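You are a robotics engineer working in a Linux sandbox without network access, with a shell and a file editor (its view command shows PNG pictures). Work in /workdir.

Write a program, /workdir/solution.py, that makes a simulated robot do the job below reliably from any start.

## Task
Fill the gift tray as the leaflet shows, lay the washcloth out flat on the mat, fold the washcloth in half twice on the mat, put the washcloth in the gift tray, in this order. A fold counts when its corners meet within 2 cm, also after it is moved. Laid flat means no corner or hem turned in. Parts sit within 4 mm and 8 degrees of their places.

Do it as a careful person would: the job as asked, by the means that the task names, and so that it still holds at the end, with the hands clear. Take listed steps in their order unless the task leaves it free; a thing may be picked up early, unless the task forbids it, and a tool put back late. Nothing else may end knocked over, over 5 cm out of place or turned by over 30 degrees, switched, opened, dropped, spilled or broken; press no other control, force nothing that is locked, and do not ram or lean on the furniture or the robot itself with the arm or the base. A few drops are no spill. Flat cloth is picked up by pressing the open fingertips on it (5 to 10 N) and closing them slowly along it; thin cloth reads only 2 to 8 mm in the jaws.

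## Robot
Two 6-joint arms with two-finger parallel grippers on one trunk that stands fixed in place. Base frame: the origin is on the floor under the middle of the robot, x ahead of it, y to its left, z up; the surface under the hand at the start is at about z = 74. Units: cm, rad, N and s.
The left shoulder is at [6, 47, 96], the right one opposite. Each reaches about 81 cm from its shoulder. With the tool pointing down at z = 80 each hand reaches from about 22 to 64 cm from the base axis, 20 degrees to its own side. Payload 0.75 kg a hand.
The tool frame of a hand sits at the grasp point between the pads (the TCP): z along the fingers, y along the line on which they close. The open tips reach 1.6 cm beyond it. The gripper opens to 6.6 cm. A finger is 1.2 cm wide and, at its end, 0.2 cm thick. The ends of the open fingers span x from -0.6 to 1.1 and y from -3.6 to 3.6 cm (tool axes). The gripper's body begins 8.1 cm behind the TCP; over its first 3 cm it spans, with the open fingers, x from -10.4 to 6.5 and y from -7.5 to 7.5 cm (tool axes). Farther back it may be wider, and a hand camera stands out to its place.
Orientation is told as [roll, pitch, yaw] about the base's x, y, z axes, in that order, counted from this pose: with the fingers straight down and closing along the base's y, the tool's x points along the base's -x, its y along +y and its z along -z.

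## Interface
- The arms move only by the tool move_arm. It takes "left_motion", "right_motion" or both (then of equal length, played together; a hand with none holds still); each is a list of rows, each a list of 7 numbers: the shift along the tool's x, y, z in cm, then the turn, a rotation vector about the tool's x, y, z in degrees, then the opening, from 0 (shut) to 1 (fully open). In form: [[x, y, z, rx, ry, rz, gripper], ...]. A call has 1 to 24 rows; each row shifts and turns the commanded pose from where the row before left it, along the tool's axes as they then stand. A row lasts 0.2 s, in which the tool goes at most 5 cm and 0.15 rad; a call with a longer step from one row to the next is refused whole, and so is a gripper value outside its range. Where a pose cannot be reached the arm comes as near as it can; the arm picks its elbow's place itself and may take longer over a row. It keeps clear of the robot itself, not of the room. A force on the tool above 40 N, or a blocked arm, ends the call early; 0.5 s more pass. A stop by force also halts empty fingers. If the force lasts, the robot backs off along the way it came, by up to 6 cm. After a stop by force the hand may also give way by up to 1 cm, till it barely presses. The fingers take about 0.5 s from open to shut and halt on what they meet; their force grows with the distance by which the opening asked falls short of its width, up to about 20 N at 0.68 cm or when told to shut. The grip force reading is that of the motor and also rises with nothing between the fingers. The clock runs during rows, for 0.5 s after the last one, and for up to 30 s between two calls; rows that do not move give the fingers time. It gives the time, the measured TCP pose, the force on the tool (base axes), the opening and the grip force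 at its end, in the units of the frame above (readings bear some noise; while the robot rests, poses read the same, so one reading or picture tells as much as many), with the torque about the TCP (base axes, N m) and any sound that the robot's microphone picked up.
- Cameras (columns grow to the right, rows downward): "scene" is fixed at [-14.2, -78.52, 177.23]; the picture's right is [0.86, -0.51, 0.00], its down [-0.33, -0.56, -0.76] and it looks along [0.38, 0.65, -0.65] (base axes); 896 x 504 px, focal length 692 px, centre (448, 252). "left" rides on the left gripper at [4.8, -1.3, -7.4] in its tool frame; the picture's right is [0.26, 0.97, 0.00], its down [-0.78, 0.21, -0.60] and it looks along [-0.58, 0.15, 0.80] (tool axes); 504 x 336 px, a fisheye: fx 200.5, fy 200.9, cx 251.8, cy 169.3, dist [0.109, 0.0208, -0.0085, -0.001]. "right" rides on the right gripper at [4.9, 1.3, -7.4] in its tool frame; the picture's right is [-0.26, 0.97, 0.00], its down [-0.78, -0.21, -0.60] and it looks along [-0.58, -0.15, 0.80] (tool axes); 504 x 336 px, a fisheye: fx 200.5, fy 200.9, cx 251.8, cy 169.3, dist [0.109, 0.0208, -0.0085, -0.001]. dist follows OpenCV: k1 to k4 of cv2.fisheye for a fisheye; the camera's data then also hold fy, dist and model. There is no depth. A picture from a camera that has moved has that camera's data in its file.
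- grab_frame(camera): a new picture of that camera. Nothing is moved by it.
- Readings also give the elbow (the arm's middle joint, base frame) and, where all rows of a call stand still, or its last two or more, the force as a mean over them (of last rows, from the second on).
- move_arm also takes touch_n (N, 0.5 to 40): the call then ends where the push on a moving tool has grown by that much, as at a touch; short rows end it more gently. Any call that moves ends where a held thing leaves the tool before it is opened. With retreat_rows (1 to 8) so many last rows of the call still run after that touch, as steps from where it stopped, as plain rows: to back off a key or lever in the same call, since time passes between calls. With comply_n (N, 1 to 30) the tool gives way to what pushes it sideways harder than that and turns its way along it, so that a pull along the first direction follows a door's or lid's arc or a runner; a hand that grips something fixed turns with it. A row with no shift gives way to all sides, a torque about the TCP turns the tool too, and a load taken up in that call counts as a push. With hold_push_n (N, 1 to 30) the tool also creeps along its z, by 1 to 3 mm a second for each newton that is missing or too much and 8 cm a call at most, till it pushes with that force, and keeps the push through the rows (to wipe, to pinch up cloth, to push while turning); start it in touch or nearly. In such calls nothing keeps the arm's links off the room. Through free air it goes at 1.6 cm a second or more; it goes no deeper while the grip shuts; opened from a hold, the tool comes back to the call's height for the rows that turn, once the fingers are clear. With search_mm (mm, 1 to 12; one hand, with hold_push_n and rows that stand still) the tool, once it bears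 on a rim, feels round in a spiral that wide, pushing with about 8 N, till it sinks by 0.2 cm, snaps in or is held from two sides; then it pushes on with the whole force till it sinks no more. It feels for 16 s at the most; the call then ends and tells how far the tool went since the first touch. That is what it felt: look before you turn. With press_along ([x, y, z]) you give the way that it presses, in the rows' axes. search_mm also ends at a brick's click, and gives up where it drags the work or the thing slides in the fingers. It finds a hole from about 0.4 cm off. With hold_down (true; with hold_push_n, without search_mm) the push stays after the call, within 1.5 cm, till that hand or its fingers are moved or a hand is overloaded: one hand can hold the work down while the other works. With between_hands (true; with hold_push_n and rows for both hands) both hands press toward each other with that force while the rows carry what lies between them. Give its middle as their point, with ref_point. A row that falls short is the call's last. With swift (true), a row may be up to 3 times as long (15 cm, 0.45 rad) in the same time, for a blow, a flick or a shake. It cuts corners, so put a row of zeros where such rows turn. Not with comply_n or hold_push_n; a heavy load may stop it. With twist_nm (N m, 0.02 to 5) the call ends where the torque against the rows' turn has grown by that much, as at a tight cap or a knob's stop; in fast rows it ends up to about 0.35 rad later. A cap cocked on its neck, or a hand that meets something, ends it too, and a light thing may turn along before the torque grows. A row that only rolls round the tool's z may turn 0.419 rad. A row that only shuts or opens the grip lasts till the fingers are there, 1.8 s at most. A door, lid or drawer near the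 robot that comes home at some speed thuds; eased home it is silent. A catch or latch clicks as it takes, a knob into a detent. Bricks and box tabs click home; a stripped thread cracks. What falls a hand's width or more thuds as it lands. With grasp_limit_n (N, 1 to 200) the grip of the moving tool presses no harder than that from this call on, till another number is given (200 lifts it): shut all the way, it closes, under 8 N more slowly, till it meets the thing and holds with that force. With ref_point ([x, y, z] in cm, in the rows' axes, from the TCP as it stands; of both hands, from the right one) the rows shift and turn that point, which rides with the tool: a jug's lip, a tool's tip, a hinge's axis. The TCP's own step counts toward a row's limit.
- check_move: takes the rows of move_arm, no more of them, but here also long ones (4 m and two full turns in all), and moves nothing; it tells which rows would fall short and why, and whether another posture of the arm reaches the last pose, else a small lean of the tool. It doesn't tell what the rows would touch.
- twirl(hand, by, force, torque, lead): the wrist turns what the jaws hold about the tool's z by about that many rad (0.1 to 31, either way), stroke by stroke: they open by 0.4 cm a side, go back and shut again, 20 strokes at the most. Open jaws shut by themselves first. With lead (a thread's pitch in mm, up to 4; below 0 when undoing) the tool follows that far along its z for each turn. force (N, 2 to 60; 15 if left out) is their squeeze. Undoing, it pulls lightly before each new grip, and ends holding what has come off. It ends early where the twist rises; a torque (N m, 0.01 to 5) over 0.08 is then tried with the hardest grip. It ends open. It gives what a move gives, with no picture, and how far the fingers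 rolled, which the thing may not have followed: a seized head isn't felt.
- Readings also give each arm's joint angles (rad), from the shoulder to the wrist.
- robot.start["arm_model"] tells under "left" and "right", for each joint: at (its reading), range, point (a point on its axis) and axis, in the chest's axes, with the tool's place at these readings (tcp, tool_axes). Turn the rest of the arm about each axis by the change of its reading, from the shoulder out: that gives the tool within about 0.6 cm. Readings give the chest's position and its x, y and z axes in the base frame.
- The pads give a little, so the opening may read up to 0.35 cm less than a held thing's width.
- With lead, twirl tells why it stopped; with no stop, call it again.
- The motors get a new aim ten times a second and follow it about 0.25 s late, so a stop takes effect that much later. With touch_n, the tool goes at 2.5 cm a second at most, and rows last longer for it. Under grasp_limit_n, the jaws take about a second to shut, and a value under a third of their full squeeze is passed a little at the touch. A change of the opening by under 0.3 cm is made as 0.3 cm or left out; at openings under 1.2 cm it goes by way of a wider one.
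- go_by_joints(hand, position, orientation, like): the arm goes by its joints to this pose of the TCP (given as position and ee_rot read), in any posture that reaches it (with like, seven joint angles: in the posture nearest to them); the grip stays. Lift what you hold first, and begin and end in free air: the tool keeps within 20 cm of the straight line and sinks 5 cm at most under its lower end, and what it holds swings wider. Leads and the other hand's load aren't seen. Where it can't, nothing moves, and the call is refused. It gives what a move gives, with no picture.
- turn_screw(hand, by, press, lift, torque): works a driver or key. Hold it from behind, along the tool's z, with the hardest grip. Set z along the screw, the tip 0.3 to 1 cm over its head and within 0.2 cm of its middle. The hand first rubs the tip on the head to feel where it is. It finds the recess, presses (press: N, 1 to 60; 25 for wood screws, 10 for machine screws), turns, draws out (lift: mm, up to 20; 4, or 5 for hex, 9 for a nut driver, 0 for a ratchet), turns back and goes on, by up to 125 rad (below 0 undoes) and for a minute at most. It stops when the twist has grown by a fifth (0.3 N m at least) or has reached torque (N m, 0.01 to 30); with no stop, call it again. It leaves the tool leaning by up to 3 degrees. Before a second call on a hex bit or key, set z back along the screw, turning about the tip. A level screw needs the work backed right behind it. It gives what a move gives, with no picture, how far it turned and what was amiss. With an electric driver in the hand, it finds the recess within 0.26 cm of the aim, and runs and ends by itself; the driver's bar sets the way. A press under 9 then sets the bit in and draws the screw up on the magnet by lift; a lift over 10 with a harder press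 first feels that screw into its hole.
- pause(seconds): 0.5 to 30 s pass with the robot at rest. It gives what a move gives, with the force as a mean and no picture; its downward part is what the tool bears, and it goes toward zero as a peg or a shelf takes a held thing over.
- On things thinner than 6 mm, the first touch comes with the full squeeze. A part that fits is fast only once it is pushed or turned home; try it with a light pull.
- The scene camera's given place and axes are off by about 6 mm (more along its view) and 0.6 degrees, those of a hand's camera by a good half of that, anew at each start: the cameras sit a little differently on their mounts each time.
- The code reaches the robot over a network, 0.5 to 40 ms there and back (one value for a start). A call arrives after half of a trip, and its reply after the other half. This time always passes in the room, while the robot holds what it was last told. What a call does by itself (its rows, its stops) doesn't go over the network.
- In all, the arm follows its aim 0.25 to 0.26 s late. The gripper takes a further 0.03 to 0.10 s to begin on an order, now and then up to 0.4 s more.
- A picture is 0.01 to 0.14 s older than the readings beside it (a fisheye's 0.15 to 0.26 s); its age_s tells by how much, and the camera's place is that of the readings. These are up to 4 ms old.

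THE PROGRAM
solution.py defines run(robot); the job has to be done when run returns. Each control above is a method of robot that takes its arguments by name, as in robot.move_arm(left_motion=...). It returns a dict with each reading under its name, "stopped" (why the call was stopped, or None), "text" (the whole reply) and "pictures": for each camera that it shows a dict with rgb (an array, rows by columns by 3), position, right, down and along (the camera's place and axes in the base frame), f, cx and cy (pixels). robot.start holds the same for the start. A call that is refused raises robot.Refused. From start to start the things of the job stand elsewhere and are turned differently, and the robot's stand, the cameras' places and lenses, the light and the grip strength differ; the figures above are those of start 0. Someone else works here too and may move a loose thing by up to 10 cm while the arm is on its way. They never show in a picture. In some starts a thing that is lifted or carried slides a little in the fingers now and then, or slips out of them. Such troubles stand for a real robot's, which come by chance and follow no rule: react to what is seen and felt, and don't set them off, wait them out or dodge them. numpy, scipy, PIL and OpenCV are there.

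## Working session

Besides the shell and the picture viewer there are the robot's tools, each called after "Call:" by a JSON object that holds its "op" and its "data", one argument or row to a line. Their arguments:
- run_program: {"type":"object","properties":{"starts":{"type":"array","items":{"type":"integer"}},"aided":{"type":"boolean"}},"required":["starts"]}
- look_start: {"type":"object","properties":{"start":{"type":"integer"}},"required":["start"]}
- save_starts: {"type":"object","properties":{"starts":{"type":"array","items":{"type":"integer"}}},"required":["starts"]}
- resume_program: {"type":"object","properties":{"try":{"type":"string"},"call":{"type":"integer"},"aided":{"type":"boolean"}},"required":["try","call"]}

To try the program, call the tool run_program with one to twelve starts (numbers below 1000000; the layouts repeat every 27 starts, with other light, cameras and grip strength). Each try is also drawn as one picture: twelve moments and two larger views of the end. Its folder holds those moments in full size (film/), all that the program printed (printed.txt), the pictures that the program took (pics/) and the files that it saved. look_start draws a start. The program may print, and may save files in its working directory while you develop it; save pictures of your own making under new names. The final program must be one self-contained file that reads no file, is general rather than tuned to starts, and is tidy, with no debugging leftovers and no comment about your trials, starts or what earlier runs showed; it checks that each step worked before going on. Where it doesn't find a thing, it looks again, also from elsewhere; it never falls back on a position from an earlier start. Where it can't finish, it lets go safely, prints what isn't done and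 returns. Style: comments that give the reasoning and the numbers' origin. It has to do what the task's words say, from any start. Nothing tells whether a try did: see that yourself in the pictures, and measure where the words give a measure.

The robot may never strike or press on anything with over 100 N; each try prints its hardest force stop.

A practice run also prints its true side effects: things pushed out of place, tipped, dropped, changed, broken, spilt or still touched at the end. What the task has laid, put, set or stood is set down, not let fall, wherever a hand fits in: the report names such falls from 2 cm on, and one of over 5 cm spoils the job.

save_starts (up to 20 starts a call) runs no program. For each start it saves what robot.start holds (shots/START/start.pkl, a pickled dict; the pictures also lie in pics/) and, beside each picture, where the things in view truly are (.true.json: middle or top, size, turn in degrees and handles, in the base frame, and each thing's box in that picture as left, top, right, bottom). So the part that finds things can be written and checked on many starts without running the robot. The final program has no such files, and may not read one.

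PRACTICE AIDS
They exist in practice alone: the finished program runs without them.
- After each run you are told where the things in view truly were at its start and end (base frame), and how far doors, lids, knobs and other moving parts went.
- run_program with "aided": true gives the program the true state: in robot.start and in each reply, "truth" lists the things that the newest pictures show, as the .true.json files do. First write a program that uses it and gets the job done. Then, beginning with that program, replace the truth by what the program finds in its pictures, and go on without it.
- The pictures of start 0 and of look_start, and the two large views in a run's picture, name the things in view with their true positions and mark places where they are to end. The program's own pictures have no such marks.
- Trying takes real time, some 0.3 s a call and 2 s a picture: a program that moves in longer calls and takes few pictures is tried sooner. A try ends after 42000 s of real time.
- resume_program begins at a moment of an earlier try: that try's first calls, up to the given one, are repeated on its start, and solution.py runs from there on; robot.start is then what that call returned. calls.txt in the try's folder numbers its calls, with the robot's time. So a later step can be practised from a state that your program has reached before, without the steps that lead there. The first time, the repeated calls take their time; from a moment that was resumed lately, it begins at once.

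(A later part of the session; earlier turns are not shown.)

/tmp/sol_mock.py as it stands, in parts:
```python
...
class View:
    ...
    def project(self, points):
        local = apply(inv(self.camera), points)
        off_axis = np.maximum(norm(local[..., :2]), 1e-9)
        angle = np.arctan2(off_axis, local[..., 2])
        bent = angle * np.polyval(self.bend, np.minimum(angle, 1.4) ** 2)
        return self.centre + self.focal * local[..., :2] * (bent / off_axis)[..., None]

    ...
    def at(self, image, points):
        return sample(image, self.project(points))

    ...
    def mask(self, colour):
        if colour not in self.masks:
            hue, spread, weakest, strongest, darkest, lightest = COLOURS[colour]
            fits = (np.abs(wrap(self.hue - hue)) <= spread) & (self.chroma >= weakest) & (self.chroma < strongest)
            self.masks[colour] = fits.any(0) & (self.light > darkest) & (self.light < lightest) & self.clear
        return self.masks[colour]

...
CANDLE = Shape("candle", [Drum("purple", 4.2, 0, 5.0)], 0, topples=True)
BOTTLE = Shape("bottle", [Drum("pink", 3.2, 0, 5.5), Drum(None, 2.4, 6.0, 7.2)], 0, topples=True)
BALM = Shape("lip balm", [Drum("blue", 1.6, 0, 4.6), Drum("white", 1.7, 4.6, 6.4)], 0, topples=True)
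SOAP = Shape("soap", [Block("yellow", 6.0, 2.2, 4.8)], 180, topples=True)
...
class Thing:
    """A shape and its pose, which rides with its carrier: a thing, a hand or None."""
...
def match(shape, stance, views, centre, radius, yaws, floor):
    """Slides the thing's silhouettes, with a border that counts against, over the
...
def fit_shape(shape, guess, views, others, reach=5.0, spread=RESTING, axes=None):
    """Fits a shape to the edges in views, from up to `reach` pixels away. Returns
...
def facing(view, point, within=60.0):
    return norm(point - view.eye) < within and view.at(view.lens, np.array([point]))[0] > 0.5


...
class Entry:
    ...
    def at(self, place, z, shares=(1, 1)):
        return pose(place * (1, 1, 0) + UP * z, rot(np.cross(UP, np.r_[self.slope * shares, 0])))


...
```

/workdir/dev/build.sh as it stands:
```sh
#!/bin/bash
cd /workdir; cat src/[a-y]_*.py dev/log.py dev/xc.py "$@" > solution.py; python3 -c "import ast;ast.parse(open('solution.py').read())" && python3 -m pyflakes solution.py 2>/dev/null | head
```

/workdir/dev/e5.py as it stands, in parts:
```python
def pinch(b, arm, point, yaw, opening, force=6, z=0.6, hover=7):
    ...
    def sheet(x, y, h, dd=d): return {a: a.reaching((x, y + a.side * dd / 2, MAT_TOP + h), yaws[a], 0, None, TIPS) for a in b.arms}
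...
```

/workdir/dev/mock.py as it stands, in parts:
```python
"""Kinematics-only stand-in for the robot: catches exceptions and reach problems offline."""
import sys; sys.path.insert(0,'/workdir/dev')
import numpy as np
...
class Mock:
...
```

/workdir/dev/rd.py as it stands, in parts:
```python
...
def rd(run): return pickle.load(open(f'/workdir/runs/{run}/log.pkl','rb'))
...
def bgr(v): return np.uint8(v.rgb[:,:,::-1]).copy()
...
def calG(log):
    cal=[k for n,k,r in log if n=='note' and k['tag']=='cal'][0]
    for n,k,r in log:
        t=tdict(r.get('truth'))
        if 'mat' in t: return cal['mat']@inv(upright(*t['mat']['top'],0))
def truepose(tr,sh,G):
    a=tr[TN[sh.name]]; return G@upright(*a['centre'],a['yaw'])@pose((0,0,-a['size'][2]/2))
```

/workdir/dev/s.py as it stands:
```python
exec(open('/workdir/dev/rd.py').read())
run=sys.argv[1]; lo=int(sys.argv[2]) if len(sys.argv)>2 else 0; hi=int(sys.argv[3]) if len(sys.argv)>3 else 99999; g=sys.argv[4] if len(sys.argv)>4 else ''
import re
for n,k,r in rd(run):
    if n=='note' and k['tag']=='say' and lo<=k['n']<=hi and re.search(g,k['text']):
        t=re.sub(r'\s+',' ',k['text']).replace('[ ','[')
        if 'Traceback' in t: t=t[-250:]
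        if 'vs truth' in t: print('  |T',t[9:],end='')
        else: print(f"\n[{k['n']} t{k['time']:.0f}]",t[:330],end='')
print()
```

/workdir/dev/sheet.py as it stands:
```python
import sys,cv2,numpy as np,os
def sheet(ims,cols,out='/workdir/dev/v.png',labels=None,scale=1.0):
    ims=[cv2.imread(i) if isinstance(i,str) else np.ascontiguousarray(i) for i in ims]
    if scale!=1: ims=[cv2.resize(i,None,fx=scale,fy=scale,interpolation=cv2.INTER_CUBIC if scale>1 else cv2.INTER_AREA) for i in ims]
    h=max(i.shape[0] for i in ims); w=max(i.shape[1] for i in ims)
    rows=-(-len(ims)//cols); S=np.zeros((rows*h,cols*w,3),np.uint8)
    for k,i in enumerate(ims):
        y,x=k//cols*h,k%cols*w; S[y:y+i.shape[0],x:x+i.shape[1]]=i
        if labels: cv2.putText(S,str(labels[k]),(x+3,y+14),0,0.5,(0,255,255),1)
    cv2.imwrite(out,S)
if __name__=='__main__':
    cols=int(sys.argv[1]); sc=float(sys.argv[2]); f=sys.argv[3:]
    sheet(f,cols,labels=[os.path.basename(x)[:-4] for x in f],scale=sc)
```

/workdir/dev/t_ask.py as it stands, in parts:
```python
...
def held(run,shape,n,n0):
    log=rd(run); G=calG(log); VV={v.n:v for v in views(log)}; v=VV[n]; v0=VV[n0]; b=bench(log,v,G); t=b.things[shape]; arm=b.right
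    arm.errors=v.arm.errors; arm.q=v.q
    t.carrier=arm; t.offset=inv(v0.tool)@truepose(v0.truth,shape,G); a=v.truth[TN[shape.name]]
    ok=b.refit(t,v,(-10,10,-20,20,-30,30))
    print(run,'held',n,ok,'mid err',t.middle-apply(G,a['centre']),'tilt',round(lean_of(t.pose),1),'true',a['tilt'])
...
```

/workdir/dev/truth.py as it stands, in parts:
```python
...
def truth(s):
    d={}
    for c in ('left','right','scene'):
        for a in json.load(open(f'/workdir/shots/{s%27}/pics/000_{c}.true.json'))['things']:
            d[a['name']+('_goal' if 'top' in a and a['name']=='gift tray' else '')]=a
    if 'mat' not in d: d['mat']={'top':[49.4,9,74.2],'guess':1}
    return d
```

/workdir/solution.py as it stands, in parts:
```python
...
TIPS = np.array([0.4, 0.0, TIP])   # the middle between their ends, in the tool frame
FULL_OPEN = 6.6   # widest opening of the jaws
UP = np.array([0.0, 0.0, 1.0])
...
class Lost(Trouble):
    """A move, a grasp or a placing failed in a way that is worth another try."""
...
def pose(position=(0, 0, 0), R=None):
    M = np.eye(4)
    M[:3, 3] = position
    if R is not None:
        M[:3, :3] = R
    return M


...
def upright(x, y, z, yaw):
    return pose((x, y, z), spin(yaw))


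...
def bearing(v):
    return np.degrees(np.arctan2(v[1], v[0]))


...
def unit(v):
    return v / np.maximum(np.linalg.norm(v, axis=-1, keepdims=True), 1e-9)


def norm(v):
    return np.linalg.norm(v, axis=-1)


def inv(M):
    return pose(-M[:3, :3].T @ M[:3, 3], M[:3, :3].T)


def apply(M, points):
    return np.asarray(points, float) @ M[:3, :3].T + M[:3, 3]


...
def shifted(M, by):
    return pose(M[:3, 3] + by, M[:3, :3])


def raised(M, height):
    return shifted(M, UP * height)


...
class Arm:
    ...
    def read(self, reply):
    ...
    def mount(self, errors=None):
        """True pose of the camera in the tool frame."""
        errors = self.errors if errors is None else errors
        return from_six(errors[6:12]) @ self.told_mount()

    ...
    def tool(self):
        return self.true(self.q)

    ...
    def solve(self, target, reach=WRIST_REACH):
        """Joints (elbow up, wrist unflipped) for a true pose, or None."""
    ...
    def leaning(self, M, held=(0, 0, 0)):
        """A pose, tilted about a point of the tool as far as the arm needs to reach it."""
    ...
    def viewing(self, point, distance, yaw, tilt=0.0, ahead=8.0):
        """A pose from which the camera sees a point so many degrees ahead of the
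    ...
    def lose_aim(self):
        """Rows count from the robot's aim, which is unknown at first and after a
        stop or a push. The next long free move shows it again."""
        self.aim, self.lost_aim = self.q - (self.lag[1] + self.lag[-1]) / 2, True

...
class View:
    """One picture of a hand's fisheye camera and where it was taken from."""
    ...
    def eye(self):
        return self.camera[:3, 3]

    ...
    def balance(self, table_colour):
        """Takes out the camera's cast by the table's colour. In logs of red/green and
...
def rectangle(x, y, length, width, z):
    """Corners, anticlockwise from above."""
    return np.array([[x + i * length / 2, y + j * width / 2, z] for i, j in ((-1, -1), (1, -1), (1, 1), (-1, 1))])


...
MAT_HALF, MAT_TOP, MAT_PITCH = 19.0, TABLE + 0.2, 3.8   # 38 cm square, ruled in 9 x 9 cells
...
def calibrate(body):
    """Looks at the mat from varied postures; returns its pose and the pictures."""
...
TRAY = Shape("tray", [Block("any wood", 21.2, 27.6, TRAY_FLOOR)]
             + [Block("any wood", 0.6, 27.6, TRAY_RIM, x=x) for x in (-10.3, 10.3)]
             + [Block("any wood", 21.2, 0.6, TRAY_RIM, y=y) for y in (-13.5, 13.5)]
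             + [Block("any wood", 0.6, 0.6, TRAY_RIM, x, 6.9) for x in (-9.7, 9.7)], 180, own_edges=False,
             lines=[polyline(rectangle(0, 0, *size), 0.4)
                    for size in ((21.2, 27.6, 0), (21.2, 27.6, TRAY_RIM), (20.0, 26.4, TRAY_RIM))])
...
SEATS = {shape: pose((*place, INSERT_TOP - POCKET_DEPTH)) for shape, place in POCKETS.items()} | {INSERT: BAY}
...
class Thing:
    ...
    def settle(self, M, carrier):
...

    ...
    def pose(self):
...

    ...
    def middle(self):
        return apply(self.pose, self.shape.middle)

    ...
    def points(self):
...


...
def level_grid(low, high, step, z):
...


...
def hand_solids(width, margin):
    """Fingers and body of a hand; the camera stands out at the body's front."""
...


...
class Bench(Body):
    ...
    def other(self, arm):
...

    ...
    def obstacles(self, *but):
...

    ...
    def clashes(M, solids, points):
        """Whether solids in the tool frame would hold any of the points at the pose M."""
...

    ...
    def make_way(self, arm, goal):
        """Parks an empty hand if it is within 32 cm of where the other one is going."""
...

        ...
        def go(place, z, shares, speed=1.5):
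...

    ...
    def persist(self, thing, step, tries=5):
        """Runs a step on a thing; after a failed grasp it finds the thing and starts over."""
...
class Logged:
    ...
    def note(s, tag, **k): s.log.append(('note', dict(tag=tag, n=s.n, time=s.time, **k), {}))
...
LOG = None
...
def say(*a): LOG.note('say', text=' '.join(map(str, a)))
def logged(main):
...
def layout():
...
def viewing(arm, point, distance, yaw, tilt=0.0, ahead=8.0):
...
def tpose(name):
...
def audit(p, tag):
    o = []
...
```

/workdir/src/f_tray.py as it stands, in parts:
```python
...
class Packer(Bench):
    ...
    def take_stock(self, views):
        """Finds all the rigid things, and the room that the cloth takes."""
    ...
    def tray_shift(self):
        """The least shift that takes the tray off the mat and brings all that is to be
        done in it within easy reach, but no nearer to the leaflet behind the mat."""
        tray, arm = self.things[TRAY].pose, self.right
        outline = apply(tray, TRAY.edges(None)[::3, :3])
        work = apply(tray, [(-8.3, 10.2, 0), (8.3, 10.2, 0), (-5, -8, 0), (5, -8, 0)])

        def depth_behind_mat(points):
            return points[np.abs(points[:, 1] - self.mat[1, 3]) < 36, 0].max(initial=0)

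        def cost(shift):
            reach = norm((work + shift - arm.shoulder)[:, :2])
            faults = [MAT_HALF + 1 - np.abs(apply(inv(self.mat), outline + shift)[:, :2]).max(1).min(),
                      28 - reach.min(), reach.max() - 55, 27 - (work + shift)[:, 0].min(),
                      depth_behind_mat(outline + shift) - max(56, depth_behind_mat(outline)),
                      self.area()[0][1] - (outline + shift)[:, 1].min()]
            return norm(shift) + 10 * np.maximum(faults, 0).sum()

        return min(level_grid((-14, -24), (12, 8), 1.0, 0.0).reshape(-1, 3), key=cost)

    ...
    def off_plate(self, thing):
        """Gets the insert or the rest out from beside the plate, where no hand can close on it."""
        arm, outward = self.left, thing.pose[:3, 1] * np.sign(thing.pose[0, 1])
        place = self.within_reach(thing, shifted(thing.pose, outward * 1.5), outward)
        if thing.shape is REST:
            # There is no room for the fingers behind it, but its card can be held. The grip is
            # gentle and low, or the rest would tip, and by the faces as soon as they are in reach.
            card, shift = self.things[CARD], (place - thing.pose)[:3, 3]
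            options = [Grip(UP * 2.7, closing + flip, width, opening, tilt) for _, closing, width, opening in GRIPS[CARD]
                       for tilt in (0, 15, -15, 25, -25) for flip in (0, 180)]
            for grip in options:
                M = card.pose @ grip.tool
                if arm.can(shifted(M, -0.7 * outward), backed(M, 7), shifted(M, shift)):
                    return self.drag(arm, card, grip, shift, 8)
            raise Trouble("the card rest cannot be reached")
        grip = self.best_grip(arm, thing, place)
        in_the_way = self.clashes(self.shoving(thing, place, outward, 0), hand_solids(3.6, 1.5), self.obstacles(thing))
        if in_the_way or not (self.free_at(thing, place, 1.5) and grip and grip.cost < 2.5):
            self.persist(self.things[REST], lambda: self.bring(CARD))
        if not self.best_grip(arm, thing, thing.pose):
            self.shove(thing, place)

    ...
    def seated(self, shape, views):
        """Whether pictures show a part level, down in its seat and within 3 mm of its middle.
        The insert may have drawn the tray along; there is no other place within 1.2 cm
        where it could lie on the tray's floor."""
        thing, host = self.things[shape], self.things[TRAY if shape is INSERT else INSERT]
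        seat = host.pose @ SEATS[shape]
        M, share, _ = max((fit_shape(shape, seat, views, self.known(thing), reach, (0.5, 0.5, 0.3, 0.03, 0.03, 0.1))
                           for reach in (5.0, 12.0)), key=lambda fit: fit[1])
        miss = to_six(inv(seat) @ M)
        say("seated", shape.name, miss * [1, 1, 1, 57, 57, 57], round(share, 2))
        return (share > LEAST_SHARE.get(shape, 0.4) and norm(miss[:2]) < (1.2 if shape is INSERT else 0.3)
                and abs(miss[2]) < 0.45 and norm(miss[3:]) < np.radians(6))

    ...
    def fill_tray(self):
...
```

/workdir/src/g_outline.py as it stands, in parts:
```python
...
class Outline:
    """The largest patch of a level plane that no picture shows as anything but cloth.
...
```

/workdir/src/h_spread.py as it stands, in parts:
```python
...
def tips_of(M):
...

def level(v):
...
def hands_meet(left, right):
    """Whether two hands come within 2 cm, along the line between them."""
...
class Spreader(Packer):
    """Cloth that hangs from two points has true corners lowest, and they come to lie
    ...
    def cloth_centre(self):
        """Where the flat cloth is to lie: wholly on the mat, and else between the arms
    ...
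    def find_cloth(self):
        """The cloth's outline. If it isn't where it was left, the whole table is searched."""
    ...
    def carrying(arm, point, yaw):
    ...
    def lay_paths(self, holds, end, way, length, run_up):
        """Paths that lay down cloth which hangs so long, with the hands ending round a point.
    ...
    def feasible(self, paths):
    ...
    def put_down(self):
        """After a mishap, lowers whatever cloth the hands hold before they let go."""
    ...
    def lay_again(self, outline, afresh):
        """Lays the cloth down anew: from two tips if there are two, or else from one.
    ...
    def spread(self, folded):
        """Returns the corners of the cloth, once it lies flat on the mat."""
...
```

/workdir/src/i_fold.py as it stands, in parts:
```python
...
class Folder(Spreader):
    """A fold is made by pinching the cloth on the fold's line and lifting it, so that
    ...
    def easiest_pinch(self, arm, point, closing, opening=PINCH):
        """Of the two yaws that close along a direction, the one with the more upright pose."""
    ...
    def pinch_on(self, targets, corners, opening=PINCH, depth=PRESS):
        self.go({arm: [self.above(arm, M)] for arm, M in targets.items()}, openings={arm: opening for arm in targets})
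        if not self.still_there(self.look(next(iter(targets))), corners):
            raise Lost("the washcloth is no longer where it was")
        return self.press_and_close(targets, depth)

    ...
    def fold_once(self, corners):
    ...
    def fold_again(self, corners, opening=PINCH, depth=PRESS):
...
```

```bash
cd /workdir; cat >> src/i_fold.py <<'EOF'

    def put_in_tray(self, corners, place, inset=1.0, opening=5.0, depth=PRESS):
        """Takes the packet by its last fold, where all layers hang together, and lays it in
        across the tray, so that it trails over a low wall and not over the gifts."""
        arm = self.right
        middles = (corners + np.roll(corners, 1, axis=0)) / 2
        k = np.argmin(middles[:, 1])
        outward = unit(middles[k] - middles[k - 2])
        point = np.r_[(middles[k] - inset * outward)[:2], MAT_TOP + 4 * CLOTH_LAYER]
        plan = self.easiest_pinch(arm, point, outward, opening)
        length, choices = CLOTH_SIDE / 2 - 1.5, []
        for way, turn in itertools.product((place[:3, 0], -place[:3, 0]), (90, -90)):
            end = place[:3, 3] + (length - 7.7) * way + 0.7 * UP
            paths = self.lay_paths({arm: (0, bearing(way) + turn)}, end, way, length, 5)
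            # On its way there the packet hangs clear of the gifts, which stand 9 cm high.
            paths[arm].insert(0, arm.leaning(raised(paths[arm][0], 8), TIPS))
            if self.feasible(paths):
                rolls = [arm.solve(M)[5] for M in paths[arm]]
                choices.append((sum(map(lean_of, paths[arm][-2:])) / 20 + np.abs(rolls).max() + 2 * np.ptp(rolls), len(choices), paths, way))
        if plan is None or not choices:
            raise Lost("the folded washcloth cannot be carried to the tray")
        _, _, paths, way = min(choices)
        self.make_way(self.left, pose(point))
        self.pinch_on({arm: plan[0]}, corners, opening, depth)
        if arm.width < 3.3 * CLOTH_LAYER:
            raise Lost("the pinch did not take all layers")
        self.go({arm: [self.carrying(arm, point - back * outward + height * UP, plan[1])
                       for back, height in ((0, 2), (4, 9), (9, length + 11))]}, 12)
        self.cloth_at = place[:3, 3]
        self.go({arm: paths[arm][:2]}, 15)
        self.go({arm: paths[arm][2:]}, 10)
        self.release([arm], 0.5 * way)
EOF
python3 - <<'EOF'
s=open('/workdir/src/f_tray.py').read()
s=s.replace('''        """The least shift that takes the tray off the mat and brings all that is to be
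        done in it within easy reach, but no nearer to the leaflet behind the mat."""''','''        """The least shift that takes the tray off the mat, leaves a hand room between the mat
        and the gifts, and brings all that is to be done in the tray within easy reach, but
        takes it no nearer to the leaflet behind the mat."""''')
s=s.replace('''        def cost(shift):
            reach = norm((work + shift - arm.shoulder)[:, :2])
            faults = [MAT_HALF + 1 - np.abs(apply(inv(self.mat), outline + shift)[:, :2]).max(1).min(),
''','''        def off_mat(points):
            return np.abs(apply(inv(self.mat), points)[:, :2]).max(1).min() - MAT_HALF

        def cost(shift):
            reach = norm((work + shift - arm.shoulder)[:, :2])
            faults = [2.5 - off_mat(outline + shift), 9 - off_mat(work[:2] + shift),
''')
s=s.replace("level_grid((-14, -24), (12, 8), 1.0, 0.0)","level_grid((-14, -28), (12, 8), 1.0, 0.0)")
open('/workdir/src/f_tray.py','w').write(s)
EOF
cat > dev/e8.py <<'EOF'
# ---- mixed batch: rigid part on some layouts, cloth part on the others ----
RIGID = {11, 6, 3}
LIMIT = 440
class TimeUp(Exception): pass
def cloth_truth():
    w = LOG.truth['washcloth']; return apply(G, w['own_corners']), w['lies_open']
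def report(tag):
    C, o = cloth_truth(); say('TRUTH', tag, o, C.round(1).tolist()); return C
def gaps(C): return np.sort(cdist(C, C)[np.triu_indices(4, 1)]).round(2)
_see = Spreader.see_cloth
def see_cloth(self):
    if LOG.time > LIMIT: raise TimeUp()
    n = LOG.n; o = _see(self); LOG.note('outline', first=n, points=o.points, real=o.real, truth=cloth_truth()); report('seen'); return o
Spreader.see_cloth = see_cloth
_pc = Spreader.press_and_close
def press_and_close(self, targets, depth=PRESS):
    r = _pc(self, targets, depth); C, _ = cloth_truth()
    for a in targets: d = norm(C - tips_of(a.tool)); say('   nearest corners', a.name, np.sort(d)[:2], np.argsort(d)[:2])
    return r
Spreader.press_and_close = press_and_close
_rel = Spreader.release
def release(self, arms, way=np.zeros(3)):
    report('before release'); say('   widths', [a.width for a in arms]); _rel(self, arms, way); report('released')
Spreader.release = release
def close_views(p, arm, point, turns):
    views = []
    for yaw in turns:
        M = arm.viewing(np.r_[point[:2], MAT_TOP + 0.8], 24, yaw, 0, 10)
        if M is not None: p.make_way(p.other(arm), M); p.go({arm: [M]}, openings={arm: FULL_OPEN}); views.append(p.look(arm))
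    return views
def cloth_main(p, var):
    folded = False
    while True:
        corners = p.spread(folded); folded = False; report('FLAT')
        try:
            p.fold_once(corners); folded = True
            o = p.find_cloth(); corners, stray = o.box(); C = report('fold1'); say('FOLD1 gaps', gaps(C)[:2], 'sides', norm(corners - np.roll(corners, 1, 0)), 'stray', stray)
            if gaps(C)[1] > 4: continue
            tests = [(4.0, 0.8), (6.4, 0.8), (6.4, 1.8), (4.0, 1.8), (5.0, 0.4)]; tests = tests[var % 4:] + tests[:var % 4]
            for opening, depth in tests:
                try:
                    say('TEST fold2', opening, depth); p.fold_again(corners, opening, depth); break
                except Lost as e:
                    say('LOST', e); p.put_down(); o = p.find_cloth(); corners, stray = o.box(); say('after miss gaps', gaps(report('miss'))[:2])
            else: continue
            views = close_views(p, p.right, p.cloth_at, (0, 90)); o = Outline(views, (p.cloth_at[:2] - 16, p.cloth_at[:2] + 16), MAT_TOP + 0.7); corners, stray = o.box()
            C = report('fold2'); say('FOLD2 gaps', gaps(C), 'sides', norm(corners - np.roll(corners, 1, 0)), 'stray', stray)
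            if gaps(C)[-1] > 5: continue
            tests = [(1.0, 5.0, 0.8), (2.0, 6.4, 0.8), (0.3, 4.0, 0.8), (3.0, 5.0, 1.2)]; tests = tests[var % 3:] + tests[:var % 3]
            for inset, opening, depth in tests * 2:
                try:
                    say('TEST carry', inset, opening, depth)
                    p.put_in_tray(corners, upright(p.cloth_at[0], p.mat[1, 3] - 7, MAT_TOP, 90), inset, opening, depth)
                except Lost as e:
                    say('LOST', e); p.put_down()
                if LOG.time > LIMIT + 60: return
                views = close_views(p, p.right, p.cloth_at, (0, 90)); o = Outline(views, (p.cloth_at[:2] - 16, p.cloth_at[:2] + 16), MAT_TOP + 0.7); corners, stray = o.box()
                C = report('carried'); say('CARRY gaps', gaps(C), 'sides', norm(corners - np.roll(corners, 1, 0)), 'stray', stray)
                if gaps(C)[-1] > 5 or C[:, 1].mean() < o.middle[1]: break
        except Lost as e:
            say('LOST', e); p.put_down()
def main(robot):
    global G
    p = Folder(robot); p.mat, views = calibrate(p); lay = layout()
    LOG.note('cal', mat=p.mat, errors={a.name: a.errors for a in p.arms}, mounts={a.name: a.mounts for a in p.arms})
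    G = p.mat @ inv(upright(*LOG.truth['mat']['top'], 0))
    p.take_stock(views); audit(p, 'stock')
    if lay in RIGID:
        p.fill_tray(); audit(p, 'end'); return
    if np.abs(apply(inv(p.mat), p.things[TRAY].points)[:, :2]).max(1).min() < MAT_HALF + 1: p.persist(p.things[TRAY], p.clear_mat)
    p.cloth_at = p.cloth_points.mean(0); p.cloth_points = np.zeros((0, 3))
    try: cloth_main(p, {2: 0, 16: 1, 20: 2, 24: 3, 19: 4, 13: 5}.get(lay, lay))
    except TimeUp: pass
run = logged(main)
EOF
cat > dev/t_mock8.py <<'EOF'
"""Kinematic mock of the cloth steps with the tray filled: reach and clashes on all layouts."""
import sys,os,time; sys.path.insert(0,'/workdir/dev'); sys.path.insert(0,'/workdir'); os.chdir('/tmp')
import solution as S, numpy as np, traceback, cv2
from mock import Mock
class Fake(S.Outline):
    def __init__(s,poly):
        P=np.c_[poly,np.full(len(poly),74.45)]; P=np.r_[P,P[:1]]; L=np.r_[0,np.cumsum(S.norm(np.diff(P,axis=0)))]; m=np.arange(0,L[-1],S.CELL)
        s.points=S.gaussian_filter1d(np.array([np.interp(m,L,a) for a in P.T]).T,1.2,axis=0,mode='wrap'); s.real=np.ones(len(m),bool); s.middle=s.points.mean(0); s.area=cv2.contourArea(np.float32(poly))
def rect(c,a,b,yaw=0): return S.apply(S.upright(c[0],c[1],74.45,yaw),S.rectangle(0,0,a,b,0))
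for n in [int(a) for a in sys.argv[1:]] or range(27):
    m=Mock(S,n); S.LOG=S.Logged(m); S.G=np.eye(4); p=S.Folder(S.LOG); p.mat=S.upright(*S.LOG.truth['mat']['top'],0)
    for a in p.arms: a.lag={1:np.zeros(6),-1:np.zeros(6)}; a.lose_aim()
    T=p.things; T[S.TRAY].settle(S.tpose('tray'),None); T[S.REST].settle(S.tpose('card rest'),None)
    sh=p.tray_shift(); T[S.TRAY].settle(S.shifted(T[S.TRAY].pose,sh),None); T[S.INSERT].settle(T[S.TRAY].pose@S.BAY,T[S.TRAY])
    for g in S.GIFTS+(S.CARD,): T[g].settle(T[S.INSERT].pose@S.SEATS[g],T[S.INSERT])
    m.held={'left':1.0,'right':1.0}; ev=[f'mat {p.mat[0,3]:.0f},{p.mat[1,3]:.0f} shift {sh[0]:.0f},{sh[1]:.0f}']; t0=time.process_time()
    def look(a): a.view=S.View(m.start['pictures'][a.name],a.tool@a.mount(),a); a.view.balance(np.array([150.,180,150])); return a.view
    p.look=look; p.still_there=lambda *a:True
    def take_tip(arm,pinch): p.press_and_close({arm:pinch.tool}); return S.tips_of(pinch.tool)
    p.take_tip=take_tip; sp=p.span; p.span=lambda:min(sp(),26.6)
    mb=p.move_both
    def move_both(paths,*a,**k):
        for arm,path in paths.items():
            for M in path:
                if p.clashes(M,S.hand_solids(3,0.2),p.obstacles()): ev.append(f'CLASH{arm.name[0]}{M[:3,3].round()}')
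        r=mb(paths,*a,**k)
        if S.hands_meet(p.left.tool,p.right.tool) and abs(p.left.tool[2,3]-p.right.tool[2,3])<15: ev.append('MEET')
        return r
    p.move_both=move_both
    def step(name,f):
        t=m.t
        try: f(); ev.append(f'{name} {m.t-t:.0f}s')
        except Exception as e: ev.append(f'{name} EXC '+(repr(e) if isinstance(e,S.Trouble) else traceback.format_exc()[-500:]))
    w=S.LOG.truth['washcloth']['centre']; p.cloth_at=np.array(w); c=p.cloth_centre()
    step('see',lambda:S._see(p)); step('heap',lambda:p.lay_again(Fake(rect(w,13,13,20)[:,:2]),False)); ev.append(f'>{p.cloth_at[:2].round()}')
    k=p.cloth_at; way=S.unit(S.level(p.held[0]-k)); v=np.cross(S.UP,way)
    step('see',lambda:S._see(p)); step('kite',lambda:p.lay_again(Fake(np.array([k+20*way,k-4*way+8*v,k-20*way,k-5*way-12*v])[:,:2]),False))
    step('see',lambda:S._see(p)); step('square',lambda:p.lay_again(Fake(rect(c,29.7,29.7,2)[:,:2]),False))
    step('fold1',lambda:p.fold_once(rect(c,29.7,29.7,3))); step('see',lambda:S._see(p))
    step('fold2',lambda:p.fold_again(rect(p.cloth_at,15.3,29.7,-2))); ev.append(f'>{p.cloth_at[:2].round()}')
    step('tray',lambda:p.put_in_tray(rect(p.cloth_at,15.3,15.3,2),T[S.TRAY].pose@S.pose(S.CLOTH_PLACE)))
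    print(n,' | '.join(ev),'cpu',round(time.process_time()-t0),[e[1]['text'][:9] for e in S.LOG.log if e[0]=='note' and e[1].get('text','')[:4] in('pair','one ')],flush=True)
EOF
dev/build.sh dev/e8.py; timeout 550 python3 dev/t_mock8.py 2>&1 | cut -c1-330
```

```text
Traceback (most recent call last):
  File "/workdir/dev/t_mock8.py", line 13, in <module>
    T=p.things; T[S.TRAY].settle(S.tpose('tray'),None); T[S.REST].settle(S.tpose('card rest'),None)
                                 ^^^^^^^
AttributeError: module 'solution' has no attribute 'tpose'. Did you mean: 'pose'?
```

```bash
cd /workdir; python3 - <<'EOF'
e7=open('dev/e7.py').read()
head=e7.split('def main(robot)')[0]
open('dev/xc.py','a').write(head)
open('dev/e7.py','w').write('def main(robot)'+e7.split('def main(robot)')[1])
EOF
dev/build.sh dev/e8.py; timeout 550 python3 dev/t_mock8.py 2>&1 | cut -c1-330
```

```text
0 mat 39,9 shift 0,-6 | see 8s | heap 23s | >[38.  9.] | see 2s | kite 26s | see 2s | square 24s | fold1 19s | see 10s | fold2 18s | >[36.  3.] | tray 22s cpu 3 ['pair 0.0', 'one hand ', 'pair 0.81', 'pair 2.89']
1 mat 44,-6 shift 2,-5 | see 8s | heap 22s | >[41. -3.] | see 5s | kite 27s | see 5s | square 26s | fold1 19s | see 8s | fold2 17s | >[ 36. -12.] | tray 20s cpu 4 ['pair 0.0', 'one hand ', 'pair 0.82', 'pair 2.89']
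2 mat 39,-1 shift 0,0 | see 6s | heap 27s | >[38.  0.] | see 2s | kite 26s | see 6s | square 26s | fold1 19s | see 5s | fold2 19s | >[36. -7.] | tray 20s cpu 4 ['pair 0.0', 'one hand ', 'pair 0.81', 'pair 2.9 ']
3 mat 39,-1 shift 1,-11 | see 8s | heap 21s | >[38.  0.] | see 2s | kite 26s | see 2s | square 24s | fold1 19s | see 5s | fold2 19s | >[36. -7.] | tray 19s cpu 3 ['pair 0.0', 'one hand ', 'pair 0.81', 'pair 2.9 ']
4 mat 49,9 shift -8,-2 | see 8s | heap 23s | >[38.  3.] | see 5s | kite 28s | see 5s | square 26s | fold1 19s | see 10s | fold2 18s | >[39.  3.] | tray 24s cpu 3 ['pair 0.0', 'one hand ', 'pair 0.81', 'pair 2.89']
5 mat 39,-1 shift 0,-14 | see 8s | heap 23s | >[38.  0.] | see 7s | kite 28s | see 6s | square 26s | fold1 19s | see 10s | fold2 17s | >[36. -7.] | tray 20s cpu 4 ['pair 0.0', 'one hand ', 'pair 0.81', 'pair 2.9 ']
6 mat 39,-1 shift 7,-7 | see 8s | heap 23s | >[38.  0.] | see 5s | kite 28s | see 2s | square 24s | fold1 19s | see 8s | fold2 18s | >[36. -7.] | tray 20s cpu 3 ['pair 0.0', 'one hand ', 'pair 0.81', 'pair 2.9 ']
7 mat 39,-21 shift 0,-15 | see 8s | heap 23s | >[41. -9.] | see 7s | kite 27s | see 7s | square 26s | fold1 19s | see 10s | fold2 17s | >[ 36. -27.] | tray 20s cpu 4 ['pair 0.0', 'one hand ', 'pair 0.79', 'pair 2.9 ']
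8 mat 39,-11 shift 0,-17 | see 8s | heap 23s | >[41. -3.] | see 7s | kite 27s | see 2s | square 24s | fold1 19s | see 5s | fold2 18s | >[ 36. -17.] | tray 20s cpu 3 ['pair 0.0', 'one hand ', 'pair 0.82', 'pair 2.9 ']
9 mat 39,-11 shift 0,-15 | see 8s | heap 24s | >[41. -3.] | see 5s | kite 27s | see 5s | square 26s | fold1 19s | see 8s | fold2 17s | >[ 36. -17.] | tray 20s cpu 3 ['pair 0.0', 'one hand ', 'pair 0.82', 'pair 2.9 ']
10 mat 39,-6 shift 0,-10 | see 8s | heap 24s | >[38.  0.] | see 2s | kite 26s | see 2s | square 24s | fold1 19s | see 5s | fold2 18s | >[ 36. -12.] | tray 20s cpu 3 ['pair 0.0', 'one hand ', 'pair 0.81', 'pair 2.9 ']
11 mat 39,-11 shift 11,-17 | see 8s | heap 25s | >[41. -3.] | see 2s | kite 25s | see 2s | square 24s | fold1 19s | see 5s | fold2 18s | >[ 36. -17.] | tray 20s cpu 3 ['pair 0.0', 'one hand ', 'pair 0.82', 'pair 2.9 ']
12 mat 49,-11 shift -8,-8 | see 8s | heap 21s | >[41. -3.] | see 5s | kite 27s | see 5s | square 26s | fold1 19s | see 8s | fold2 17s | >[ 39. -17.] | tray 19s cpu 4 ['pair 0.0', 'one hand ', 'pair 0.82', 'pair 2.89']
13 mat 44,4 shift -5,0 | see 8s | heap 23s | >[38.  0.] | see 7s | kite 28s | see 6s | square 26s | fold1 19s | see 10s | fold2 18s | >[36. -2.] | tray 25s cpu 4 ['pair 0.0', 'one hand ', 'pair 0.81', 'pair 2.89']
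14 mat 39,-1 shift 0,-12 | see 8s | heap 23s | >[38.  0.] | see 7s | kite 28s | see 6s | square 26s | fold1 19s | see 10s | fold2 17s | >[36. -7.] | tray 20s cpu 4 ['pair 0.0', 'one hand ', 'pair 0.81', 'pair 2.9 ']
15 mat 39,-1 shift 0,-15 | see 8s | heap 23s | >[38.  0.] | see 5s | kite 28s | see 5s | square 26s | fold1 19s | see 8s | fold2 18s | >[36. -7.] | tray 19s cpu 3 ['pair 0.0', 'one hand ', 'pair 0.81', 'pair 2.9 ']
Traceback (most recent call last):
  File "/workdir/dev/t_mock8.py", line 13, in <module>
    T=p.things; T[S.TRAY].settle(S.tpose('tray'),None); T[S.REST].settle(S.tpose('card rest'),None)
                                                                         ~~~~~~~^^^^^^^^^^^^^
  File "/workdir/solution.py", line 2483, in tpose
    a = LOG.truth[TN[name]]; return G @ upright(*a['centre'], a['yaw']) @ pose((0, 0, -a['size'][2] / 2))
        ~~~~~~~~~^^^^^^^^^^
KeyError: 'card rest'
```

```bash
cd /workdir; sed -i "s/T\[S.REST\].settle(S.tpose('card rest'),None)/'card rest' in S.LOG.truth and T[S.REST].settle(S.tpose('card rest'),None)/" dev/t_mock8.py; timeout 550 python3 dev/t_mock8.py 16 17 18 19 20 21 22 23 24 25 26 2>&1 | cut -c1-250; sed -n 60,181p src/d_things.py; python3 dev/s.py 013_start57 0 2000 . | tail -12
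```

```text
16 mat 44,-6 shift 0,0 | see 8s | heap 23s | >[38.  0.] | see 7s | kite 28s | see 6s | square 26s | fold1 19s | see 10s | fold2 17s | >[ 36. -12.] | tray 20s cpu 4 ['pair 0.0', 'one hand ', 'pair 0.81', 'pair 2.89']
17 mat 39,-1 shift 0,-13 | see 8s | heap 23s | >[38.  0.] | see 5s | kite 28s | see 5s | square 26s | fold1 19s | see 8s | fold2 18s | >[36. -7.] | tray 21s cpu 3 ['pair 0.0', 'one hand ', 'pair 0.81', 'pair 2.9 ']
18 mat 39,-1 shift 10,-3 | see 8s | heap 23s | >[38.  0.] | see 7s | kite 28s | see 6s | square 26s | fold1 19s | see 10s | fold2 17s | >[36. -7.] | tray 21s cpu 4 ['pair 0.0', 'one hand ', 'pair 0.81', 'pair 2.9 ']
19 mat 39,-21 shift 3,-11 | see 8s | heap 21s | >[41. -9.] | see 7s | kite 27s | see 7s | square 26s | fold1 19s | see 10s | fold2 17s | >[ 36. -27.] | tray 19s cpu 5 ['pair 0.0', 'one hand ', 'pair 0.79', 'pair 2.9 ']
20 mat 39,-1 shift 0,0 | see 8s | heap 23s | >[38.  0.] | see 5s | kite 28s | see 5s | square 26s | fold1 19s | see 10s | fold2 17s | >[36. -7.] | tray 19s cpu 3 ['pair 0.0', 'one hand ', 'pair 0.81', 'pair 2.9 ']
21 mat 44,-6 shift 0,0 | see 6s | heap 23s | >[38.  0.] | see 7s | kite 28s | see 5s | square 26s | fold1 19s | see 10s | fold2 17s | >[ 36. -12.] | tray 20s cpu 3 ['pair 0.0', 'one hand ', 'pair 0.81', 'pair 2.89']
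22 mat 39,-11 shift 0,-3 | see 8s | heap 23s | >[41. -3.] | see 5s | kite 27s | see 5s | square 26s | fold1 19s | see 10s | fold2 17s | >[ 36. -17.] | tray 20s cpu 3 ['pair 0.0', 'one hand ', 'pair 0.82', 'pair 2.9 ']
23 mat 39,9 shift 0,-6 | see 6s | heap 23s | >[38.  3.] | see 2s | kite 26s | see 2s | square 24s | fold1 19s | see 5s | fold2 19s | >[36.  3.] | tray 23s cpu 2 ['pair 0.0', 'one hand ', 'pair 0.81', 'pair 2.89']
24 mat 49,9 shift -2,-1 | see 6s | heap 23s | >[38.  3.] | see 2s | kite 26s | see 2s | square 24s | fold1 19s | see 10s | fold2 18s | >[39.  3.] | tray 24s cpu 3 ['pair 0.0', 'one hand ', 'pair 0.81', 'pair 2.89']
25 mat 39,-11 shift 5,-18 | see 8s | heap 23s | >[41. -3.] | see 7s | kite 27s | see 7s | square 26s | fold1 19s | see 10s | fold2 17s | >[ 36. -17.] | tray 19s cpu 3 ['pair 0.0', 'one hand ', 'pair 0.82', 'pair 2.9 ']
26 mat 44,-6 shift 3,-6 | see 8s | heap 27s | >[38.  0.] | see 2s | kite 26s | see 2s | square 24s | fold1 19s | see 5s | fold2 18s | >[ 36. -12.] | tray 21s cpu 3 ['pair 0.0', 'one hand ', 'pair 0.81', 'pair 2.89']
    return grid[peaks][np.argsort(-score[peaks])[:3]]


def match(shape, stance, views, centre, radius, yaws, floor):
    """Slides the thing's silhouettes, with a border that counts against, over the
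    views' votes. Returns the best agreement (1 at most) and its pose."""
    step = np.clip(shape.size.max() / 40, 0.15, 0.3)
    level = floor + apply(stance, shape.middle)[2]
    half = int((norm(shape.size[:2]) / 2 + shape.size[2] + 1) / step)
    slack = int(radius / step)
    grid = level_grid(centre[:2] - (half + slack) * step, centre[:2] + (half + slack) * step, step, level)
    colours = {part.colour for part in shape.parts} - {None}
    plans = {(view, colour): view.at(votes(view, colour), grid) for view in views for colour in colours}
    best = (-np.inf, None)
    for yaw in yaws:
        M = upright(*centre[:2], floor, yaw) @ stance
        agreement = weight = 0.0
        for (view, colour), plan in plans.items():
            own, other = np.zeros((2, 2 * half + 1, 2 * half + 1), np.uint8)
            for part in shape.parts:
                rays = apply(M, part.corners) - view.eye
                cast = view.eye + rays * ((level - view.eye[2]) / np.minimum(rays[:, 2:], -1.0))
                cells = np.int32(16 * ((cast[:, :2] - centre[:2]) / step + half)[:, ::-1])
                cv2.fillConvexPoly(own if part.colour == colour else other, cv2.convexHull(cells), 1, shift=4)
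            template = (2 * np.float32(own) - cv2.dilate(own, disc(4))) * (1 - other)
            agreement = agreement + cv2.matchTemplate(plan, template, cv2.TM_CCORR)
            weight = weight + cv2.matchTemplate(np.float32(plan != 0), np.abs(template), cv2.TM_CCORR)
        # Half a silhouette is added, so that a glimpse cannot score high.
        score = agreement / (weight + 0.5 * np.abs(template).sum() + 1)
        cell = np.unravel_index(score.argmax(), score.shape)
        if score[cell] > best[0]:
            best = (score[cell], shifted(M, np.r_[(np.array(cell) - slack) * step, 0]))
    return best


def visible_edges(shape, M, view, others):
    """The edges that no part of the thing itself, or of another, hides from a view."""
    edges = shape.edges(apply(inv(M), view.eye))
    points = apply(M, edges[:, :3])
    shown = view.at(view.clear, points) > 0.5
    for other, place in [(shape, M)] + [(thing.shape, thing.pose) for thing in others]:
        eye = apply(inv(place), view.eye)
        rays = apply(inv(place), points) - eye
        for part in other.parts:
            # Its own parts are shrunk, or they would hide their edges; others grow by their error.
            margin = -0.03 if other is shape else 0.08
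            shown &= entry(eye, rays, part.solid + [0, 0, 0, margin]) > 1
    return edges[shown]


# How far a pose may be from the guess (cm and rad): resting on a support, in level
# axes, and held in the jaws, in the tool's axes, where it can slide and swivel.
RESTING = (1.0, 1.0, 0.2, 0.01, 0.01, 0.1)
HELD = (0.5, 0.1, 0.5, 0.015, 0.1, 0.02)
ASKEW = (0.7, 0.7, 0.4, 0.1, 0.1, 0.05)   # with one side on the rim of its seat


def fit_shape(shape, guess, views, others, reach=5.0, spread=RESTING, axes=None):
    """Fits a shape to the edges in views, from up to `reach` pixels away. Returns
    its pose, the share of its edge points that agree and their number."""
    frame = pose(apply(guess, shape.middle)) if axes is None else axes
    in_frame, change = inv(frame) @ guess, np.eye(4)
    for reach in np.geomspace(reach, 1.5, 4):
        M, sightings, total = frame @ change @ in_frame, [], 0
        for view in views:
            edges = visible_edges(shape, M, view, others)
            points, pixels, normals = find_edges(view, M, edges, view.smooth, reach, least=7.0)
            sightings.append((view, frame, apply(in_frame, points), pixels, normals))
            total += len(edges)
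        change, miss, _ = fit_edges(sightings, change, np.eye(4), spread, reach / 3)
    agreeing = (np.abs(miss) < 0.8).sum()
    return frame @ change @ in_frame, agreeing / (total + 10), agreeing


def facing(view, point, within=60.0):
    return norm(point - view.eye) < within and view.at(view.lens, np.array([point]))[0] > 0.5


def nearest_views(views, point):
    return sorted((view for view in views if facing(view, point)), key=lambda view: norm(view.eye - point))[:4]


def askew_fits(shape, seat, views, others):
    """Scored poses of a part that hangs in its seat, with one side on the rim."""
    fits = []
    for way, rise in itertools.product(range(0, 360, 90 if shape.period else 60), (0.45, 0.8)):
        half = min(np.abs(heading(way)) @ shape.size, shape.size[:2].max()) / 2
        guess = seat @ pose(UP * (POCKET_DEPTH - rise), rot(heading(way + 90) * min(0.45, rise / half)))
        M, share, _ = fit_shape(shape, guess, views, others, 9.0, ASKEW)
        agreement, _ = match(shape, pose(R=M[:3, :3]), views, M[:3, 3], 0.3, [0], M[2, 3])
        fits.append((agreement + share - 0.1, M))   # in doubt, a part stands straight
    return fits


def search(shape, views, others, area, floors=(TABLE + 0.25,), last=None, seat=None):
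    """The pose of a shape somewhere in an area (lowest and highest x, y), or None. Its
    last known pose, if it stood upright, is always among those tried, and so is its seat."""
    hits, fits = [], []
    if seat is not None and nearest_views(views, seat[:3, 3]):
        fits = askew_fits(shape, seat, nearest_views(views, seat[:3, 3]), others)
    if last is not None and lean_of(last) < 10 and nearest_views(views, last[:3, 3]):
        level = upright(*last[:2, 3], min(floors, key=lambda floor: abs(floor - last[2, 3])), yaw_of(last))
        hits.append((1.0, level, np.eye(4), shape.period, nearest_views(views, last[:3, 3])))
    for centre in candidates(shape, views, area):
        near = nearest_views(views, centre)
        for stance, floor in itertools.product(shape.stances if near else [], floors):
            turns = 180 if shape.period else 360 * (abs(stance[2, 2]) < 0.9)
            agreement, M = match(shape, stance, near, centre, 2 + shape.size.max() / 4, range(0, max(turns, 1), 15), floor)
            hits.append((agreement, M @ inv(stance), stance, turns, near))
            if shape is TRAY:   # nearly square, so a quarter turn may score better by chance
                hits.append((agreement, M @ upright(0, 0, 0, 90), stance, turns, near))
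    for _, base, stance, turns, near in sorted(hits, key=lambda hit: -hit[0])[:5]:
        yaws = yaw_of(base) + (np.arange(-9, 10, 1.5) if turns else np.zeros(1))
        agreement, rough = match(shape, stance, near, base[:3, 3], 1.5, yaws, base[2, 3])
        # A silhouette may be the same after half a turn; inner edges tell which is right.
        for turn in range(0, max(shape.period, 1), 180) if agreement > 0.15 else []:
            M, share, _ = fit_shape(shape, rough @ upright(0, 0, 0, turn), near, others)
            fits.append((agreement + share, M))
    # True poses score 0.3 to 0.65 by colour and 0.6 to 0.95 by edges.
    score, M = max(fits, key=lambda fit: fit[0], default=(0, None))
    search.last = (score, 0)
    return M if score > 0.8 else None

[121 t118]  GIFTS else ()) ~~~~~~~~~^^^^^^^^^^^^^^^^^^^^^^^^^^^^^^^^^^^^^^^^^^^^^^^^^^^^^^^^^^^^^^^^^^^^^^^^^^^^^^^^^^^^^^^^^ File "solution.py", line 1287, in find raise Trouble(f"the {thing.name} was not found") <run_path>.Trouble: the lip balm was not found 
```

```bash
cd /workdir; cat > dev/t_balm.py <<'EOF'
exec(open('/workdir/dev/rd.py').read())
log=rd('013_start57'); G=calG(log); V=views(log); tr=V[-1].truth
others=[]
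for sh in (TRAY,CANDLE,BOTTLE,SOAP):
    t=Thing(sh); t.settle(truepose(tr,sh,G),None); others.append(t)
B=truepose(tr,BALM,G); print(B[:3,3])
ims=[];lab=[]
near=sorted([v for v in V if facing(v,B[:3,3]) and v.at(v.clear,B[None,:3,3]+[0,0,3])[0]>0.5],key=lambda v:norm(v.eye-B[:3,3]))[:8]
for v in near:
    a,M=match(BALM,BALM.stances[0],[v],B[:3,3],1.5,[0],B[2,3]); F,s,c=fit_shape(BALM,B,[v],others)
    c0=v.project(B[None,:3,3]+[0,0,3])[0]; im=bgr(v); m=im.copy(); m[v.mask('blue')]=(255,0,0); m[v.mask('white')]=(0,255,255)
    ims+= [cv2.resize(cv2.getRectSubPix(i,(100,100),tuple(map(float,c0))),None,fx=2.3,fy=2.3) for i in (im,m)]; lab+=[f'{v.n} {norm(v.eye-B[:3,3]):.0f}',f'{a:.2f} {s:.2f}']
    p=v.project(B[None,:3,3]+[0,0,2])[0].astype(int); print(v.n,v.rgb[p[1],p[0]],v.hue[0,p[1],p[0]],v.chroma[0,p[1],p[0]],v.light[p[1],p[0]])
sheet(ims,8,labels=lab)
EOF
python3 dev/t_balm.py
```

```text
[ 34.97 -31.57  74.6 ]
90 [255. 255. 255.] 137.19211 0.16195431 0.008748773
42 [254. 254. 254.] 137.5751 0.16112654 0.008490417
54 [255. 255. 255.] 137.45625 0.16101566 0.009819065
8 [127. 190. 210.] 157.71011 0.5503015 -0.28466865
20 [235. 216. 181.] -121.73567 0.07328778 -0.17885387
16 [201. 180. 147.] -101.20947 0.09078356 -0.32976454
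105 [255. 255. 254.] 137.9276 0.1602043 0.00955827
32 [255. 255. 255.] 137.14777 0.16181196 0.008299859
```

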